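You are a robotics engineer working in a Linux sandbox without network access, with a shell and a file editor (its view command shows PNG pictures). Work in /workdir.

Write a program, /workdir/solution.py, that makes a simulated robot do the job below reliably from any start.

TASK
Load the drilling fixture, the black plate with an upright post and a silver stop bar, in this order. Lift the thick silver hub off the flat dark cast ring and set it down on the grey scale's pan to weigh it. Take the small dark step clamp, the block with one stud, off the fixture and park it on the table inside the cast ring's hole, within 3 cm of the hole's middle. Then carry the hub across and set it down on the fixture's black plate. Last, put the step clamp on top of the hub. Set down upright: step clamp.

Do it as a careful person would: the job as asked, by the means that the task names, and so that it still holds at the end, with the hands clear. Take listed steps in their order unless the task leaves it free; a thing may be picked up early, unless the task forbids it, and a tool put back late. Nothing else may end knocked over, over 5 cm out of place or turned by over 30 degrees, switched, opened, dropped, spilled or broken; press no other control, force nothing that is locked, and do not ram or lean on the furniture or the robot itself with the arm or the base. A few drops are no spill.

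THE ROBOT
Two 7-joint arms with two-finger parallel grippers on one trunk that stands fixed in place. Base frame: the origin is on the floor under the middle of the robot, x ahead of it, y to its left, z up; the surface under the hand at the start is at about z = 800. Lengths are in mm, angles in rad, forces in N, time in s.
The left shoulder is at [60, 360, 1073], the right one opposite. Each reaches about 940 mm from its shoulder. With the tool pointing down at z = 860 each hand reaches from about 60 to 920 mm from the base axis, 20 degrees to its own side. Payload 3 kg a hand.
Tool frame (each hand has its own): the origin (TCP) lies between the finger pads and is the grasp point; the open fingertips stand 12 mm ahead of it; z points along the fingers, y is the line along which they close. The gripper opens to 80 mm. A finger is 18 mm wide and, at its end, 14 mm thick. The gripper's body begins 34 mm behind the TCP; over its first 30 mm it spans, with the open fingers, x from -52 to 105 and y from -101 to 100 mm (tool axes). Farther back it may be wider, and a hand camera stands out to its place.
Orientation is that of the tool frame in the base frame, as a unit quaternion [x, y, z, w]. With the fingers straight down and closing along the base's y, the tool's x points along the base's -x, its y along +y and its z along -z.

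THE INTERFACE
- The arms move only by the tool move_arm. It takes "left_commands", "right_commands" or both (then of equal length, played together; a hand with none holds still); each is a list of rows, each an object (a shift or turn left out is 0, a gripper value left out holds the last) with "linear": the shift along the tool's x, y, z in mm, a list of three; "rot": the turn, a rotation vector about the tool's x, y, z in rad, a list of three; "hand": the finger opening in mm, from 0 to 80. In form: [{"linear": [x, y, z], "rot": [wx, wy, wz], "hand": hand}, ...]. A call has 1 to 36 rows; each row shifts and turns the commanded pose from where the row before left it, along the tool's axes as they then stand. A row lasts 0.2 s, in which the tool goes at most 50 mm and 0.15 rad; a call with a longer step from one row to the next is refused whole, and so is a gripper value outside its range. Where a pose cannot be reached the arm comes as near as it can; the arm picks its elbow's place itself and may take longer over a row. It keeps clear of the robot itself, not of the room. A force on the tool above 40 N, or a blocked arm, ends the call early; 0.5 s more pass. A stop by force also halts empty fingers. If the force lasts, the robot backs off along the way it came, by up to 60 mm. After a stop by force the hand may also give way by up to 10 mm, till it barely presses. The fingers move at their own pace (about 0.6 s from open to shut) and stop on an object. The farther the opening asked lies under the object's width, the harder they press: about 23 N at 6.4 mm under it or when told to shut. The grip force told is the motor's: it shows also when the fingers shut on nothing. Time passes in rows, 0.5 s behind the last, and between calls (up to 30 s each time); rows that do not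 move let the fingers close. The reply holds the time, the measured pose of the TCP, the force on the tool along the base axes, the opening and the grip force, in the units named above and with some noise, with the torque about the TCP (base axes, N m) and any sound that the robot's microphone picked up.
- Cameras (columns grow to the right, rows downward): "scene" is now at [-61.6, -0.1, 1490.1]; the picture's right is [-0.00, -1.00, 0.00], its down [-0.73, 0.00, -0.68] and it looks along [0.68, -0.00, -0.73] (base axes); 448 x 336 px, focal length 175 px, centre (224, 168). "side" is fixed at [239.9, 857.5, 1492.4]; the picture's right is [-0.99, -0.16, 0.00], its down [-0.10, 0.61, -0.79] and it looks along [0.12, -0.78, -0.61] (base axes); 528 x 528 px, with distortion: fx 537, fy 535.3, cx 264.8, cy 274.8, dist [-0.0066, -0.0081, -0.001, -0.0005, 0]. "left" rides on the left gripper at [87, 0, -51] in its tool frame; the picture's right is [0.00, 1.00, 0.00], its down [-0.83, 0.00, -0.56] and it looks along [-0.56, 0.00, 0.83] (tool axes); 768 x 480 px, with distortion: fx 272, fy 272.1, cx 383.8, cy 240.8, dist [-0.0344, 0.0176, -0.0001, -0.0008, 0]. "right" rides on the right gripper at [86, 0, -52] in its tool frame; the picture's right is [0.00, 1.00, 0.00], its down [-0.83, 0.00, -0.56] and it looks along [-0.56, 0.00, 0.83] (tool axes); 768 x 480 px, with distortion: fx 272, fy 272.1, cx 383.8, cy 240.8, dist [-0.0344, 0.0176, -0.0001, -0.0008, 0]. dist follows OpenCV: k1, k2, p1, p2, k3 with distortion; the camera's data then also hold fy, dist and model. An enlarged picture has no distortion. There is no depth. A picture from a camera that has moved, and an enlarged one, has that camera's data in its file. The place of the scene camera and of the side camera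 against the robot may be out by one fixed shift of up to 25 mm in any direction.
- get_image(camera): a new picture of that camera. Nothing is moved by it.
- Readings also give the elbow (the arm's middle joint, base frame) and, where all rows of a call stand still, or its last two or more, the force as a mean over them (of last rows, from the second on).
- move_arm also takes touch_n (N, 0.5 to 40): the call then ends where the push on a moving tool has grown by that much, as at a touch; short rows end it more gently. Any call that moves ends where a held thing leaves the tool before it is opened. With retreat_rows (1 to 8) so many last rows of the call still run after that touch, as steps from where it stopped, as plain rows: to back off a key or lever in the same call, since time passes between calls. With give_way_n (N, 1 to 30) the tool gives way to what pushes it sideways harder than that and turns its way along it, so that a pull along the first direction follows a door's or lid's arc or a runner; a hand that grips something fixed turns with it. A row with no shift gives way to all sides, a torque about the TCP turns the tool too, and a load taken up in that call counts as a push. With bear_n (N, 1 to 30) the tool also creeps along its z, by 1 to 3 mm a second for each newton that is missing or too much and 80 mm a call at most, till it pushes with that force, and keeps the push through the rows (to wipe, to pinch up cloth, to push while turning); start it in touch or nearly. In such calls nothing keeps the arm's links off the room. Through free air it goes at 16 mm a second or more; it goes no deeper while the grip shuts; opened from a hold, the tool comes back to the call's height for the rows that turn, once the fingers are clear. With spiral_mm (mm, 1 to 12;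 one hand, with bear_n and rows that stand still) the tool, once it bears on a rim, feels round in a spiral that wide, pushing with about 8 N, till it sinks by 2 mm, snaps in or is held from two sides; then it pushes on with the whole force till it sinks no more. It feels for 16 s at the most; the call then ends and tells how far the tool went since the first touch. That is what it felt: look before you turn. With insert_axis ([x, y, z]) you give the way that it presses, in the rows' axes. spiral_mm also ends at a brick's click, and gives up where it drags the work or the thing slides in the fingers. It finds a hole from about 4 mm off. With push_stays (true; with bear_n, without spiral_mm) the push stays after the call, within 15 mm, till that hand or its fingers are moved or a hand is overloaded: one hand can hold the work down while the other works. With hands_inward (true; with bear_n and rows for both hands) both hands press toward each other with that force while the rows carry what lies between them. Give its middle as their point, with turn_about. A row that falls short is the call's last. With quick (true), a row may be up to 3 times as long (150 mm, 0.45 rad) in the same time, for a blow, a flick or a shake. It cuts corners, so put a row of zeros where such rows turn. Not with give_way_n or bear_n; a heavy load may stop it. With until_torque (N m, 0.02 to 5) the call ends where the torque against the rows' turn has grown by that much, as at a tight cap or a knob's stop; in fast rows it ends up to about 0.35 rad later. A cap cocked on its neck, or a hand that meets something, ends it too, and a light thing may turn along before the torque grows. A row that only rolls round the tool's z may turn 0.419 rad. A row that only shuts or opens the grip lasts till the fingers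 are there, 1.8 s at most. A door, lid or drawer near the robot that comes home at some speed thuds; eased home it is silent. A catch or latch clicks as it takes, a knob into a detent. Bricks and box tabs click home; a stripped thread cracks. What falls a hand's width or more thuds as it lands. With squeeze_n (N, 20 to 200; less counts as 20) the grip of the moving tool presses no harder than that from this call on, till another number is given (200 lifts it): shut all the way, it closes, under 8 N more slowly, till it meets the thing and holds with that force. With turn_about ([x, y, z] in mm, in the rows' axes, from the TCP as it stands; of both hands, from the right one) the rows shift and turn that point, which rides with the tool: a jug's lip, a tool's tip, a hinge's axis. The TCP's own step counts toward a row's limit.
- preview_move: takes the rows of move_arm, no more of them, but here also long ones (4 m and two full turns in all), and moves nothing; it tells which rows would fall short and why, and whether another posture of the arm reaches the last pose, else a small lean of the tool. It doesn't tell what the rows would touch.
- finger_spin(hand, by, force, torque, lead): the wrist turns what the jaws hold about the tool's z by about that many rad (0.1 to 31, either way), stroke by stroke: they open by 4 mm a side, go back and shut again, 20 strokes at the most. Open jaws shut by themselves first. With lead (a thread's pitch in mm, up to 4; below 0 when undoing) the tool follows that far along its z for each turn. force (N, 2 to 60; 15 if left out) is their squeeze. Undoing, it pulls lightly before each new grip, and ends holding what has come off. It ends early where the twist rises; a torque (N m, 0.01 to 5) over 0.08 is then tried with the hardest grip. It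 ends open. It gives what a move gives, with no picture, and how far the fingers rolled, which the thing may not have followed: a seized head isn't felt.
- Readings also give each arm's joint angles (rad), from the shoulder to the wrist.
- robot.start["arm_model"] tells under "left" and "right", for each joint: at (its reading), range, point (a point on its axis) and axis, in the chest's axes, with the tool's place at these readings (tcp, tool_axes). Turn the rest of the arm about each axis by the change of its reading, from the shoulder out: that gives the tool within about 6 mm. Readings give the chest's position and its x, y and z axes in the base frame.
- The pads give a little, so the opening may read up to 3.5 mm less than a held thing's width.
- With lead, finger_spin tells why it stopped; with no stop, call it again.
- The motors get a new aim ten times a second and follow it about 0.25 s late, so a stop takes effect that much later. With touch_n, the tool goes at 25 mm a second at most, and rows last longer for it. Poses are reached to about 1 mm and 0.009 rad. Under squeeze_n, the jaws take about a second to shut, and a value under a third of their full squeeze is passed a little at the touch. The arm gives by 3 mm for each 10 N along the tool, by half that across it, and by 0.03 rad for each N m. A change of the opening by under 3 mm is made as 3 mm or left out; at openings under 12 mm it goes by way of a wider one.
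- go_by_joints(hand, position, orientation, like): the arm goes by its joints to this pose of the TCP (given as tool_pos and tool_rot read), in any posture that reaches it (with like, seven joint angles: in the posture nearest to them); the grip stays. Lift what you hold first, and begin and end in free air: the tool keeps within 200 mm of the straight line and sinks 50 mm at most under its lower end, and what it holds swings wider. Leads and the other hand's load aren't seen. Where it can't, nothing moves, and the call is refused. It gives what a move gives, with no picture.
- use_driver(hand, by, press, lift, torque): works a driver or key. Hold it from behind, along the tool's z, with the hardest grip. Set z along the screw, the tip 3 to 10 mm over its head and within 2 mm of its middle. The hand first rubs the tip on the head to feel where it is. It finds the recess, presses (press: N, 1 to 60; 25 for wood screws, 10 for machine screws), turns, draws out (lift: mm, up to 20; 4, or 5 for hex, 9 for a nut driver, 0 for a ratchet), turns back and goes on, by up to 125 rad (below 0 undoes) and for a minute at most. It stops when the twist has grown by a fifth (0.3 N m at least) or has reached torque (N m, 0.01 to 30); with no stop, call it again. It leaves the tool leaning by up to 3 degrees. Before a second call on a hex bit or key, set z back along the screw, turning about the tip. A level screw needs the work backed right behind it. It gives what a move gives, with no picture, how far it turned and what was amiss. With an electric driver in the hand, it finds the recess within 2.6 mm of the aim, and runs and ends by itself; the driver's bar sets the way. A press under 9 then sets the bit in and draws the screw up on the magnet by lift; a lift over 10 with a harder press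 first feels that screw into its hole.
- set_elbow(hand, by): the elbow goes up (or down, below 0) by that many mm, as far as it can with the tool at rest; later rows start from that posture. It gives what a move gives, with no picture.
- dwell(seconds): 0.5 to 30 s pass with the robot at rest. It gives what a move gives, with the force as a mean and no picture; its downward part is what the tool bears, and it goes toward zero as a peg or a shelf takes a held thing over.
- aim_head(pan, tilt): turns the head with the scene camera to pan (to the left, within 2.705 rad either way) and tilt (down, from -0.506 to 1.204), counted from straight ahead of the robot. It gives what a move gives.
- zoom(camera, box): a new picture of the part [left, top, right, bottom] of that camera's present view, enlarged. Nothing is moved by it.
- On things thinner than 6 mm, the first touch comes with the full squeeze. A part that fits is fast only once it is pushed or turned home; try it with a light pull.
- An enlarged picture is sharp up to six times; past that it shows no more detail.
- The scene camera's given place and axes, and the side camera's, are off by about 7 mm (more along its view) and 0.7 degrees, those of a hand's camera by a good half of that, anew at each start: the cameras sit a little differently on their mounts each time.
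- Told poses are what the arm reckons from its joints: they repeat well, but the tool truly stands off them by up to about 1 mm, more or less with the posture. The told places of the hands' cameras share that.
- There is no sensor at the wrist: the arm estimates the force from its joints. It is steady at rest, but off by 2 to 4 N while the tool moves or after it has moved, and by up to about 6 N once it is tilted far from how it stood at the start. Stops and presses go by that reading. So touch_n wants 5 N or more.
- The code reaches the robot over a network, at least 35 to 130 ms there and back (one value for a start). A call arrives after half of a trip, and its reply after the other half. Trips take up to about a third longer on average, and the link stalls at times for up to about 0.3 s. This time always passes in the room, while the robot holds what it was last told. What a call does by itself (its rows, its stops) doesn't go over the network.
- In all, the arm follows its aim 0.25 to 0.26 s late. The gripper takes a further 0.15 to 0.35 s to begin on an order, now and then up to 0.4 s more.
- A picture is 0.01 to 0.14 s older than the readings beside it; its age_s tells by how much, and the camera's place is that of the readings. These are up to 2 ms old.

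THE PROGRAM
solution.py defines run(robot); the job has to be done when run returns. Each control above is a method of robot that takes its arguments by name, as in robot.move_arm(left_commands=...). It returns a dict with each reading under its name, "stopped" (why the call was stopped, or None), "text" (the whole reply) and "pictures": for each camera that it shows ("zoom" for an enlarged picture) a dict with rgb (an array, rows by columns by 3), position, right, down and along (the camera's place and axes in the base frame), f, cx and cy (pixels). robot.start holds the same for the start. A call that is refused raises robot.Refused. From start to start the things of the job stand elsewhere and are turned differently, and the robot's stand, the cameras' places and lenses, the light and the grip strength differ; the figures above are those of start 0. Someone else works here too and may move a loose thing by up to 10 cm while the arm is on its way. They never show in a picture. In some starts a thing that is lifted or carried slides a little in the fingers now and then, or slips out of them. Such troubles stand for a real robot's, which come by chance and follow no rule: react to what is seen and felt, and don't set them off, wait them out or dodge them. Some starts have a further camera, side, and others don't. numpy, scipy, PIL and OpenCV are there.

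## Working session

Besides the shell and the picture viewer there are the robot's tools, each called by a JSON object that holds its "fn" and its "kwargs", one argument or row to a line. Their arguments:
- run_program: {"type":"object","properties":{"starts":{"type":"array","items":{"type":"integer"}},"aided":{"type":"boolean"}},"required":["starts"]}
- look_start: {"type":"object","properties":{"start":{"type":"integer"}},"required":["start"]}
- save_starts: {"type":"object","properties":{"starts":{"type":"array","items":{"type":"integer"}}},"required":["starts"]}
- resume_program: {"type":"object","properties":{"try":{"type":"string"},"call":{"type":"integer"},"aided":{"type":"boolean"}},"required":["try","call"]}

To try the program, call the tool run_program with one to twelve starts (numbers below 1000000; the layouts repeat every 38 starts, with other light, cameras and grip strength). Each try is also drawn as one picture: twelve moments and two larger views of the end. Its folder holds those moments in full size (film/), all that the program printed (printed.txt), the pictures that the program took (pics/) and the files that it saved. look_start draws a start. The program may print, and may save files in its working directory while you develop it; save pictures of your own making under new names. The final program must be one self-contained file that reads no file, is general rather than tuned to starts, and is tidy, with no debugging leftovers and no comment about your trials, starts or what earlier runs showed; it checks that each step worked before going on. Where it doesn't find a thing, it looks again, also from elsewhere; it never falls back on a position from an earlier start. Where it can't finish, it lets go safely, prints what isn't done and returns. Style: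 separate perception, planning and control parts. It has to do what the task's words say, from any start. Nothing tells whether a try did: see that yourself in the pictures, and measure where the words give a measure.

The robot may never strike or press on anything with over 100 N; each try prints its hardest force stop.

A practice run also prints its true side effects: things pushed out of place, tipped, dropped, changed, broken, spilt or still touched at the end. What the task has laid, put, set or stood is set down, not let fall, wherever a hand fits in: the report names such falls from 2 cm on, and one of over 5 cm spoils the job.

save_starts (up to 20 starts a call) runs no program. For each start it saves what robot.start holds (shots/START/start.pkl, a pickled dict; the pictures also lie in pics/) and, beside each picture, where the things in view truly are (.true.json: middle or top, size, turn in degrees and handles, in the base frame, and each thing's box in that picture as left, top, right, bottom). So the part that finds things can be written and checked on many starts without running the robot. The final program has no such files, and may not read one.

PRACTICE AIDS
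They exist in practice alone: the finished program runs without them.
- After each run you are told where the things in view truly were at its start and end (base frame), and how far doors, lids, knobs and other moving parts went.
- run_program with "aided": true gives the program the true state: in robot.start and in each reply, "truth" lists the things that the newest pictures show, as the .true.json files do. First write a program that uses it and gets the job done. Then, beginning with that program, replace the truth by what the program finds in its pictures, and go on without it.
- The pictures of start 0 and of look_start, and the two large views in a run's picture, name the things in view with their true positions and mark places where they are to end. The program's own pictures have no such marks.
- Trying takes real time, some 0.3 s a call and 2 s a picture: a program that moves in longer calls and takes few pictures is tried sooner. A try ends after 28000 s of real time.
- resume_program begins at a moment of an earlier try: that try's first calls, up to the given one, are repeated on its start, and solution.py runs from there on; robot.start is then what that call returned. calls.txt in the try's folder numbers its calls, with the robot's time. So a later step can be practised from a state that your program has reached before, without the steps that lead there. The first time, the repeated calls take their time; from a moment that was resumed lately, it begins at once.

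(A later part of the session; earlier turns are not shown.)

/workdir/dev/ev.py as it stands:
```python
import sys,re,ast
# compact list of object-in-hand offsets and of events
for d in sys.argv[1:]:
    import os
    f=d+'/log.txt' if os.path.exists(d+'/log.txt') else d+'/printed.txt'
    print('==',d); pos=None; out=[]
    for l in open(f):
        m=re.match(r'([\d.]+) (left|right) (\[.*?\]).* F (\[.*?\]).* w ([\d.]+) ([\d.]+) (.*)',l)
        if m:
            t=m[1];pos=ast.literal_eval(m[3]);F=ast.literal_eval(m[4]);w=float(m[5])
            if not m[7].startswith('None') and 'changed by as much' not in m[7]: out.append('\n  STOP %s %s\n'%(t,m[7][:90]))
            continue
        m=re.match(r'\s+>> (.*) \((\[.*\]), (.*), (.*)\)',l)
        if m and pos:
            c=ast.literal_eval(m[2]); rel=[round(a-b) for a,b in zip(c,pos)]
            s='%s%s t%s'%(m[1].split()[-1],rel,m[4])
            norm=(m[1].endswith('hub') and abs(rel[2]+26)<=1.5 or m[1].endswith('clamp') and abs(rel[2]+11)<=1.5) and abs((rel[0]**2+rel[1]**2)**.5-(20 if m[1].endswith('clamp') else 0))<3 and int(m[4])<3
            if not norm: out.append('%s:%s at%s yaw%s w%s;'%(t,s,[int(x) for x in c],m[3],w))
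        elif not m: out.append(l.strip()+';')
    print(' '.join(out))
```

{"fn": "run_program", "kwargs": {
  "starts": [2,5,9,12,13,14,15,16,17,18],
  "aided": true
}}

```text
start 2: the program ran to its end; ended at 162 s after 93 calls; force stops 0; side effects: none; picture: runs/010_start2/film.png
truly, at the start (base frame, mm): aluminium hub middle [600.0, -367.0, 846.0], turned 90.0 degrees; parts scale pan top [552.0, 93.0, 818.0], turned 90.0 degrees; step clamp middle [500.0, -167.0, 850.0], turned 90.0 degrees; long wooden table top [650.0, -25.0, 800.0], turned 90.0 degrees; drilling fixture middle [490.0, -137.0, 870.0], turned 90.0 degrees; parts scale middle [570.0, 93.0, 809.0], turned 90.0 degrees; parts scale tare button middle [656.0, 148.0, 819.0], slid to -0.0 (shut 0.0, open 2.0); cast ring blank middle [600.0, -367.0, 808.0], turned 90.0 degrees; spare chuck jaw middle [800.0, -137.0, 820.0], turned 90.0 degrees
truly, at the end (base frame, mm): aluminium hub middle [514.0, -156.0, 855.0], turned 90.0 degrees; parts scale pan top [552.0, 93.0, 818.0], turned 90.0 degrees; step clamp middle [514.0, -155.0, 910.0], turned 90.0 degrees; long wooden table top [650.0, -25.0, 800.0], turned 90.0 degrees; drilling fixture middle [490.0, -137.0, 870.0], turned 90.0 degrees
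truly, parts that move: parts scale tare button slides from 0 (shut) to 2 (open) mm: -0 at the start, -0 to -0 on the way, -0 at the end

start 5: the program ran to its end; ended at 177 s after 116 calls; force stops 0; side effects: none; picture: runs/010_start5/film.png
truly, at the start (base frame, mm): aluminium hub middle [650.0, -237.0, 846.0], turned 90.0 degrees; parts scale pan top [602.0, 223.0, 818.0], turned 90.0 degrees; step clamp middle [550.0, -37.0, 850.0], turned 90.0 degrees; long wooden table top [700.0, 75.0, 800.0], turned 90.0 degrees; drilling fixture middle [540.0, -7.0, 870.0], turned 90.0 degrees; parts scale middle [620.0, 223.0, 809.0], turned 90.0 degrees; parts scale tare button middle [706.0, 278.0, 819.0], slid to -0.0 (shut 0.0, open 2.0)
truly, at the end (base frame, mm): aluminium hub middle [564.0, -28.0, 855.0], turned 91.0 degrees; parts scale pan top [602.0, 223.0, 818.0], turned 90.0 degrees; step clamp middle [564.0, -28.0, 910.0], turned 89.0 degrees; long wooden table top [700.0, 75.0, 800.0], turned 90.0 degrees; drilling fixture middle [540.0, -7.0, 870.0], turned 90.0 degrees
truly, parts that move: parts scale tare button slides from 0 (shut) to 2 (open) mm: -0 at the start, -0 to -0 on the way, -0 at the end

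start 9: the program ran to its end; ended at 148 s after 99 calls; force stops 0; side effects: none; picture: runs/010_start9/film.png
truly, at the start (base frame, mm): aluminium hub middle [550.0, -161.0, 846.0], turned 90.0 degrees; parts scale pan top [502.0, 299.0, 818.0], turned 90.0 degrees; step clamp middle [450.0, 39.0, 850.0], turned 90.0 degrees; long wooden table top [600.0, -25.0, 800.0], turned 90.0 degrees; drilling fixture middle [440.0, 69.0, 870.0], turned 90.0 degrees; cast ring blank middle [550.0, -161.0, 808.0], turned 90.0 degrees; parts scale middle [520.0, 299.0, 809.0], turned 90.0 degrees; parts scale tare button middle [606.0, 354.0, 819.0], slid to -0.0 (shut 0.0, open 2.0); spare chuck jaw middle [750.0, 69.0, 820.0], turned 90.0 degrees
truly, at the end (base frame, mm): aluminium hub middle [464.0, 49.0, 855.0], turned 90.0 degrees; parts scale pan top [502.0, 299.0, 818.0], turned 90.0 degrees; step clamp middle [465.0, 49.0, 910.0], turned 90.0 degrees; long wooden table top [600.0, -25.0, 800.0], turned 90.0 degrees; drilling fixture middle [440.0, 69.0, 870.0], turned 90.0 degrees; parts scale middle [520.0, 299.0, 809.0], turned 90.0 degrees; parts scale tare button middle [606.0, 354.0, 819.0], slid to -0.0 (shut 0.0, open 2.0)
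truly, parts that move: parts scale tare button slides from 0 (shut) to 2 (open) mm: -0 at the start, -0 to -0 on the way, -0 at the end

start 12: the program ran to its end; ended at 153 s after 90 calls; force stops 0; side effects: none; picture: runs/010_start12/film.png
truly, at the start (base frame, mm): aluminium hub middle [600.0, -29.0, 846.0], turned 90.0 degrees; parts scale pan top [552.0, 431.0, 818.0], turned 90.0 degrees; step clamp middle [500.0, 171.0, 850.0], turned 90.0 degrees; long wooden table top [650.0, 75.0, 800.0], turned 90.0 degrees; drilling fixture middle [490.0, 201.0, 870.0], turned 90.0 degrees; parts scale middle [570.0, 431.0, 809.0], turned 90.0 degrees; cast ring blank middle [600.0, -29.0, 808.0], turned 90.0 degrees; parts scale tare button middle [656.0, 486.0, 819.0], slid to -0.0 (shut 0.0, open 2.0)
truly, at the end (base frame, mm): aluminium hub middle [513.0, 180.0, 855.0], turned 91.0 degrees; parts scale pan top [552.0, 431.0, 818.0], turned 90.0 degrees; step clamp middle [601.0, -28.0, 825.0], turned 89.0 degrees; long wooden table top [650.0, 75.0, 800.0], turned 90.0 degrees; drilling fixture middle [490.0, 201.0, 870.0], turned 90.0 degrees; cast ring blank middle [600.0, -29.0, 808.0], turned 90.0 degrees; spare chuck jaw middle [800.0, 201.0, 820.0], turned 90.0 degrees; parts scale middle [570.0, 431.0, 809.0], turned 90.0 degrees
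truly, parts that move: parts scale tare button slides from 0 (shut) to 2 (open) mm: -0 at the start, -0 to -0 on the way, -0 at the end

start 13: the program ran to its end; ended at 160 s after 97 calls; force stops 0; side effects: none; picture: runs/010_start13/film.png
truly, at the start (base frame, mm): aluminium hub middle [550.0, -278.0, 846.0], turned 90.0 degrees; parts scale pan top [502.0, 182.0, 818.0], turned 90.0 degrees; step clamp middle [450.0, -78.0, 850.0], turned 90.0 degrees; long wooden table top [600.0, 25.0, 800.0], turned 90.0 degrees; drilling fixture middle [440.0, -48.0, 870.0], turned 90.0 degrees; cast ring blank middle [550.0, -278.0, 808.0], turned 90.0 degrees; parts scale middle [520.0, 182.0, 809.0], turned 90.0 degrees; parts scale tare button middle [606.0, 237.0, 819.0], slid to -0.0 (shut 0.0, open 2.0); spare chuck jaw middle [750.0, -48.0, 820.0], turned 90.0 degrees
truly, at the end (base frame, mm): aluminium hub middle [463.0, -68.0, 855.0], turned 90.0 degrees; parts scale pan top [502.0, 182.0, 818.0], turned 90.0 degrees; step clamp middle [463.0, -68.0, 910.0], turned 90.0 degrees; long wooden table top [600.0, 25.0, 800.0], turned 90.0 degrees; drilling fixture middle [440.0, -48.0, 870.0], turned 90.0 degrees
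truly, parts that move: parts scale tare button slides from 0 (shut) to 2 (open) mm: -0 at the start, -0 to -0 on the way, -0 at the end

start 14: the program ran to its end; ended at 184 s after 97 calls; force stops 0; side effects: none; picture: runs/010_start14/film.png
truly, at the start (base frame, mm): aluminium hub middle [600.0, -294.0, 846.0], turned 90.0 degrees; parts scale pan top [552.0, 166.0, 818.0], turned 90.0 degrees; step clamp middle [500.0, -94.0, 850.0], turned 90.0 degrees; long wooden table top [650.0, 75.0, 800.0], turned 90.0 degrees; drilling fixture middle [490.0, -64.0, 870.0], turned 90.0 degrees; cast ring blank middle [600.0, -294.0, 808.0], turned 90.0 degrees; parts scale middle [570.0, 166.0, 809.0], turned 90.0 degrees; parts scale tare button middle [656.0, 221.0, 819.0], slid to -0.0 (shut 0.0, open 2.0)
truly, at the end (base frame, mm): aluminium hub middle [514.0, -84.0, 855.0], turned 90.0 degrees; parts scale pan top [552.0, 166.0, 818.0], turned 90.0 degrees; step clamp middle [514.0, -84.0, 910.0], turned 89.0 degrees; long wooden table top [650.0, 75.0, 800.0], turned 90.0 degrees; drilling fixture middle [490.0, -64.0, 870.0], turned 90.0 degrees
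truly, parts that move: parts scale tare button slides from 0 (shut) to 2 (open) mm: -0 at the start, -0 to -0 on the way, -0 at the end

start 15: the program ran to its end; ended at 141 s after 89 calls; force stops 0; side effects: table clamp was dropped, not set down; step clamp was let fall 5 cm into its place; picture: runs/010_start15/film.png
truly, at the start (base frame, mm): aluminium hub middle [550.0, -235.0, 846.0], turned 90.0 degrees; parts scale pan top [502.0, 225.0, 818.0], turned 90.0 degrees; step clamp middle [450.0, -35.0, 850.0], turned 90.0 degrees; long wooden table top [600.0, 75.0, 800.0], turned 90.0 degrees; drilling fixture middle [440.0, -5.0, 870.0], turned 90.0 degrees; cast ring blank middle [550.0, -235.0, 808.0], turned 90.0 degrees; parts scale tare button middle [606.0, 280.0, 819.0], slid to -0.0 (shut 0.0, open 2.0); parts scale middle [520.0, 225.0, 809.0], turned 90.0 degrees; spare chuck jaw middle [750.0, -5.0, 820.0], turned 90.0 degrees
truly, at the end (base frame, mm): aluminium hub middle [464.0, -26.0, 855.0], turned 91.0 degrees; parts scale pan top [502.0, 225.0, 818.0], turned 90.0 degrees; step clamp middle [523.0, -149.0, 845.0], turned 79.0 degrees; long wooden table top [600.0, 75.0, 800.0], turned 90.0 degrees; drilling fixture middle [440.0, -5.0, 870.0], turned 90.0 degrees; cast ring blank middle [550.0, -235.0, 808.0], turned 90.0 degrees; spare chuck jaw middle [750.0, -5.0, 820.0], turned 90.0 degrees; parts scale middle [520.0, 225.0, 809.0], turned 90.0 degrees; parts scale tare button middle [606.0, 280.0, 819.0], slid to -0.0 (shut 0.0, open 2.0)
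truly, parts that move: parts scale tare button slides from 0 (shut) to 2 (open) mm: -0 at the start, -0 to -0 on the way, -0 at the end

start 16: the program ran to its end; ended at 128 s after 93 calls; force stops 0; side effects: none; picture: runs/010_start16/film.png
truly, at the start (base frame, mm): aluminium hub middle [550.0, -383.0, 846.0], turned 90.0 degrees; parts scale pan top [502.0, 77.0, 818.0], turned 90.0 degrees; step clamp middle [450.0, -183.0, 850.0], turned 90.0 degrees; long wooden table top [600.0, 25.0, 800.0], turned 90.0 degrees; drilling fixture middle [440.0, -153.0, 870.0], turned 90.0 degrees; cast ring blank middle [550.0, -383.0, 808.0], turned 90.0 degrees; parts scale middle [520.0, 77.0, 809.0], turned 90.0 degrees
truly, at the end (base frame, mm): aluminium hub middle [464.0, -173.0, 855.0], turned 91.0 degrees; parts scale pan top [502.0, 77.0, 818.0], turned 90.0 degrees; step clamp middle [464.0, -173.0, 910.0], turned 89.0 degrees; long wooden table top [600.0, 25.0, 800.0], turned 90.0 degrees; drilling fixture middle [440.0, -153.0, 870.0], turned 90.0 degrees; cast ring blank middle [550.0, -383.0, 808.0], turned 90.0 degrees
truly, parts that move: parts scale tare button slides from 0 (shut) to 2 (open) mm: -0 at the start, -0 to -0 on the way, -0 at the end

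start 17: the program ran to its end; ended at 191 s after 116 calls; force stops 0; side effects: none; picture: runs/010_start17/film.png
truly, at the start (base frame, mm): aluminium hub middle [650.0, -240.0, 846.0], turned 90.0 degrees; parts scale pan top [602.0, 220.0, 818.0], turned 90.0 degrees; step clamp middle [550.0, -40.0, 850.0], turned 90.0 degrees; long wooden table top [700.0, 75.0, 800.0], turned 90.0 degrees; drilling fixture middle [540.0, -10.0, 870.0], turned 90.0 degrees; parts scale middle [620.0, 220.0, 809.0], turned 90.0 degrees; parts scale tare button middle [706.0, 275.0, 819.0], slid to -0.0 (shut 0.0, open 2.0); cast ring blank middle [650.0, -240.0, 808.0], turned 90.0 degrees
truly, at the end (base frame, mm): aluminium hub middle [563.0, -31.0, 855.0], turned 90.0 degrees; parts scale pan top [602.0, 220.0, 818.0], turned 90.0 degrees; step clamp middle [563.0, -30.0, 910.0], turned 90.0 degrees; long wooden table top [700.0, 75.0, 800.0], turned 90.0 degrees; drilling fixture middle [540.0, -10.0, 870.0], turned 90.0 degrees
truly, parts that move: parts scale tare button slides from 0 (shut) to 2 (open) mm: -0 at the start, -0 to -0 on the way, -0 at the end

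start 18: the program ran to its end; ended at 141 s after 93 calls; force stops 0; side effects: none; picture: runs/010_start18/film.png
truly, at the start (base frame, mm): aluminium hub middle [650.0, -403.0, 846.0], turned 90.0 degrees; parts scale pan top [602.0, 57.0, 818.0], turned 90.0 degrees; step clamp middle [550.0, -203.0, 850.0], turned 90.0 degrees; long wooden table top [700.0, 25.0, 800.0], turned 90.0 degrees; drilling fixture middle [540.0, -173.0, 870.0], turned 90.0 degrees; parts scale middle [620.0, 57.0, 809.0], turned 90.0 degrees; parts scale tare button middle [706.0, 112.0, 819.0], slid to -0.0 (shut 0.0, open 2.0); cast ring blank middle [650.0, -403.0, 808.0], turned 90.0 degrees; spare chuck jaw middle [850.0, -173.0, 820.0], turned 90.0 degrees
truly, at the end (base frame, mm): aluminium hub middle [563.0, -193.0, 855.0], turned 90.0 degrees; parts scale pan top [602.0, 57.0, 818.0], turned 90.0 degrees; step clamp middle [563.0, -193.0, 910.0], turned 89.0 degrees; long wooden table top [700.0, 25.0, 800.0], turned 90.0 degrees; drilling fixture middle [540.0, -173.0, 870.0], turned 90.0 degrees
truly, parts that move: parts scale tare button slides from 0 (shut) to 2 (open) mm: -0 at the start, -0 to -0 on the way, -0 at the end
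```

```bash
cd /workdir; python3 dev/ev.py runs/010_start* | cut -c1-1300
```

```text
== runs/010_start12
HAND left False; GRASP -0.2617993877991494 0 23.82543402060466; GRASP 0.0 0 189.00253805471644; 
  STOP 150.1 stopped in row 5 (right hand): the held thing left the tool; the commanded pose is now the
 150.1:clamp[0, -19, -53] t0 at[601, -28, 825] yaw89.0 w0.0; LOST; es: [0.375, 0.541, 0.218, 1.845, -0.166, 0.77, 0.688] | right_elbow: [269.0, -259.0, 1301.8] | right joints allow a turn about the tool's z of: [2.094, -4.712] | chest position: [0.0, -0.0, 1073.0] | chest axes: [[1.0, 0.0, 0.0], [0.0, 1.0, 0.0], [0.0, 0.0, 1.0]] | head pan, tilt: [0.0, 0.859] | stopped in row 5 (right hand): the held thing left the tool; the commanded pose is now the measured one;
== runs/010_start13
HAND right False; GRASP -0.2617993877991494 0 23.82543402060466; GRASP 0.0 0 186.80503073586164; DONE;
== runs/010_start14
HAND right False; GRASP -0.2617993877991494 0 23.82543402060466; GRASP 0.0 0 187.81482983799518; DONE;
== runs/010_start15
HAND right False; 42.0:hub[0, 0, -24] t0 at[604, 74, 867] yaw90.0 w33.0; GRASP -0.2617993877991494 0 23.82543402060466; GRASP 0.0 0 186.80503073586164; 136.3:clamp[0, -20, -33] t0 at[549, -233, 908] yaw90.0 w17.4; 
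  STOP 138.3 stopped in row 7 (right hand): the held thing left the tool; the commanded pose is now the
 138.3:clamp[19, -45, -97] t9 at[523, -149, 845] yaw79.0 w0.0; LOST; 2.335, -0.023, 0.724, 0.538] | right_elbow: [155.0, -309.0, 1380.9] | right joints allow a turn about the tool's z of: [1.571, -4.189] | chest position: [-0.1, 0.2, 1073.0] | chest axes: [[1.0, -0.0001, 0.0001], [0.0001, 1.0, -0.0001], [-0.0001, 0.0001, 1.0]] | head pan, tilt: [-0.002, 0.862] | stopped in row 7 (right hand): the held thing left the tool; the commanded pose is now the measured one;
== runs/010_start16
HAND right False; GRASP -0.2617993877991494 0 23.82543402060466; GRASP 0.0 0 187.81482983799518; DONE;
== runs/010_start17
HAND right True; GRASP -0.2617993877991494 0 23.82543402060466; GRASP 0.0 0 188.2065238466856; DONE;
== runs/010_start18
HAND right False; GRASP -0.2617993877991494 0 23.82543402060466; GRASP 0.0 0 187.01907981602534; DONE;
== runs/010_start2
HAND right False; GRASP -0.2617993877991494 0 23.82543402060466; 107.8:hub[1, 0, -24] t0 at[554, 95, 867] yaw90.0 w33.6; GRASP 0.0 0 187.6016359849784; DONE;
== runs/010_start5
HAND right True; GRASP -0.2617993877991494 0 23.82543402060466; GRASP 0.0 0 187.81482983799512; DONE;
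== runs/010_start9
HAND left False; GRASP -0.2617993877991494 0 23.82543402060466; GRASP 0.0 0 186.80503073586164; 133.0:clamp[1, -19, -9] t1 at[551, -159, 932] yaw91.0 w17.8; DONE;
```

```bash
cd /workdir; python3 -c "
import pickle,glob
from PIL import Image
W=Image.new('RGB',(448*4,336*3))
for i,n in enumerate([2,5,9,12,13,14,15,16,17,18]):
    d=pickle.load(open(f'runs/010_start{n}/data.pkl','rb'))
    W.paste(Image.fromarray(d[1]['pic']['rgb']),(448*(i%4),336*(i//4)))
    if n==12: W.paste(Image.fromarray(d[0]['pic']['rgb']),(448*2,336*2))
    if n==15: W.paste(Image.fromarray(d[-1]['pic']['rgb']),(448*3,336*2)); print([(x['cam'],x['tag']) for x in d])
W.save('m1.png')
d=pickle.load(open(f'runs/010_start15/data.pkl','rb'))
W=Image.new('RGB',(448*4,280*2+336))
hs=[x for x in d if x['cam']!='scene']
for i,k in enumerate([0,1,2,7,8,9,-2,-1]):
    W.paste(Image.fromarray(hs[k]['pic']['rgb']).resize((448,280)),(448*(i%4),280*(i//4)))
ss=[x for x in d if x['cam']=='scene' and 'over' in x['tag']]
for i,x in enumerate(ss): W.paste(Image.fromarray(x['pic']['rgb']),(448*i,560))
W.save('m2.png')
"; grep -B7 -A1 "left the tool; the commanded pose is now the measured one \[" runs/010_start15/log.txt runs/010_start12/log.txt -h | cut -c1-150
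```

```text
[('scene', 'full'), ('scene', 'all'), ('right', 'cal'), ('right', 'cal'), ('right', 'cal'), ('right', 'hub1_pre'), ('right', 'hub1_hold'), ('right', 'hub1_over'), ('scene', 'hub1_over'), ('right', 'hub1_post'), ('scene', 'ring'), ('right', 'clamp1_pre'), ('right', 'clamp1_near'), ('right', 'clamp1_hold'), ('right', 'clamp1_over'), ('scene', 'clamp1_over'), ('right', 'clamp1_post'), ('left', 'hub2_pre'), ('left', 'hub2_hold'), ('left', 'hub2_over'), ('scene', 'hub2_over'), ('left', 'hub2_post'), ('right', 'clamp2_pre'), ('right', 'clamp2_near'), ('right', 'clamp2_hold'), ('right', 'lost'), ('scene', 'lost')]
126.7 right [551.1, -214.1, 937.1] [-0.001, 1.0, 0.002, 0.0] F [0.3, -0.8, -0.2] M [0.02, 0.03, 0.05] w 39.8 0.1 None []
GRASP 0.0 0 186.80503073586164
129.8 right [550.4, -214.0, 877.5] [-0.001, 1.0, 0.002, 0.0] F [1.5, -0.7, 0.1] M [0.06, 0.35, 0.05] w 39.8 0.0 None []
132.3 right [549.7, -214.0, 836.4] [-0.001, 1.0, -0.003, 0.0] F [0.1, -0.4, 0.1] M [0.04, 0.03, 0.11] w 39.8 0.0 None []
133.5 right [549.6, -214.1, 835.9] [0.004, 1.0, -0.003, 0.0] F [0.4, -1.1, 0.3] M [0.12, 0.11, 0.12] w 17.9 40.0 None []
136.3 right [549.3, -213.4, 941.3] [-0.001, 1.0, -0.001, 0.003] F [1.7, 0.0, -4.3] M [0.0, 0.24, 0.01] w 17.4 39.9 None []
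      >> step clamp ([549.0, -233.0, 908.0], 90.0, 0)
138.3 right [503.7, -103.9, 941.8] [-0.002, 1.0, -0.002, 0.002] F [-0.3, 1.3, -1.8] M [-0.19, -0.1, -0.12] w 0.0 31.0 stopped in row 7 (right hand): t
      >> step clamp ([523.0, -149.0, 845.0], 79.0, 9)
--
138.4 left [379.2, 500.3, 1179.1] [-0.003, 1.0, -0.001, 0.002] F [0.2, 1.1, -1.0] M [-0.11, 0.11, -0.07] w 10.4 0.0 None []
142.0 right [599.1, -9.7, 1019.6] [0.003, 1.0, -0.003, 0.0] F [-0.2, -0.8, 1.1] M [0.06, -0.01, 0.05] w 39.6 0.1 None []
143.2 right [601.1, -10.0, 936.9] [-0.002, 1.0, -0.001, 0.002] F [0.5, 0.8, 1.2] M [-0.11, 0.17, -0.07] w 39.6 0.1 None []
GRASP 0.0 0 189.00253805471644
145.3 right [600.8, -10.2, 878.6] [-0.002, 1.0, 0.004, -0.002] F [0.6, -0.3, 1.2] M [0.03, 0.09, -0.03] w 39.6 0.2 None []
147.6 right [600.8, -10.0, 835.5] [0.003, 1.0, -0.001, -0.003] F [-0.2, -0.1, -0.5] M [-0.17, 0.03, 0.06] w 39.6 0.1 None []
148.8 right [600.7, -10.0, 835.7] [0.003, 1.0, -0.001, 0.002] F [0.8, -0.4, 0.2] M [-0.12, 0.12, 0.03] w 17.8 31.4 None []
150.1 right [601.4, -9.3, 877.7] [0.003, 1.0, -0.001, 0.003] F [0.9, -1.0, 0.1] M [0.06, 0.05, -0.01] w 0.0 24.2 stopped in row 5 (right hand): the he
      >> step clamp ([601.0, -28.0, 825.0], 89.0, 0)
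```

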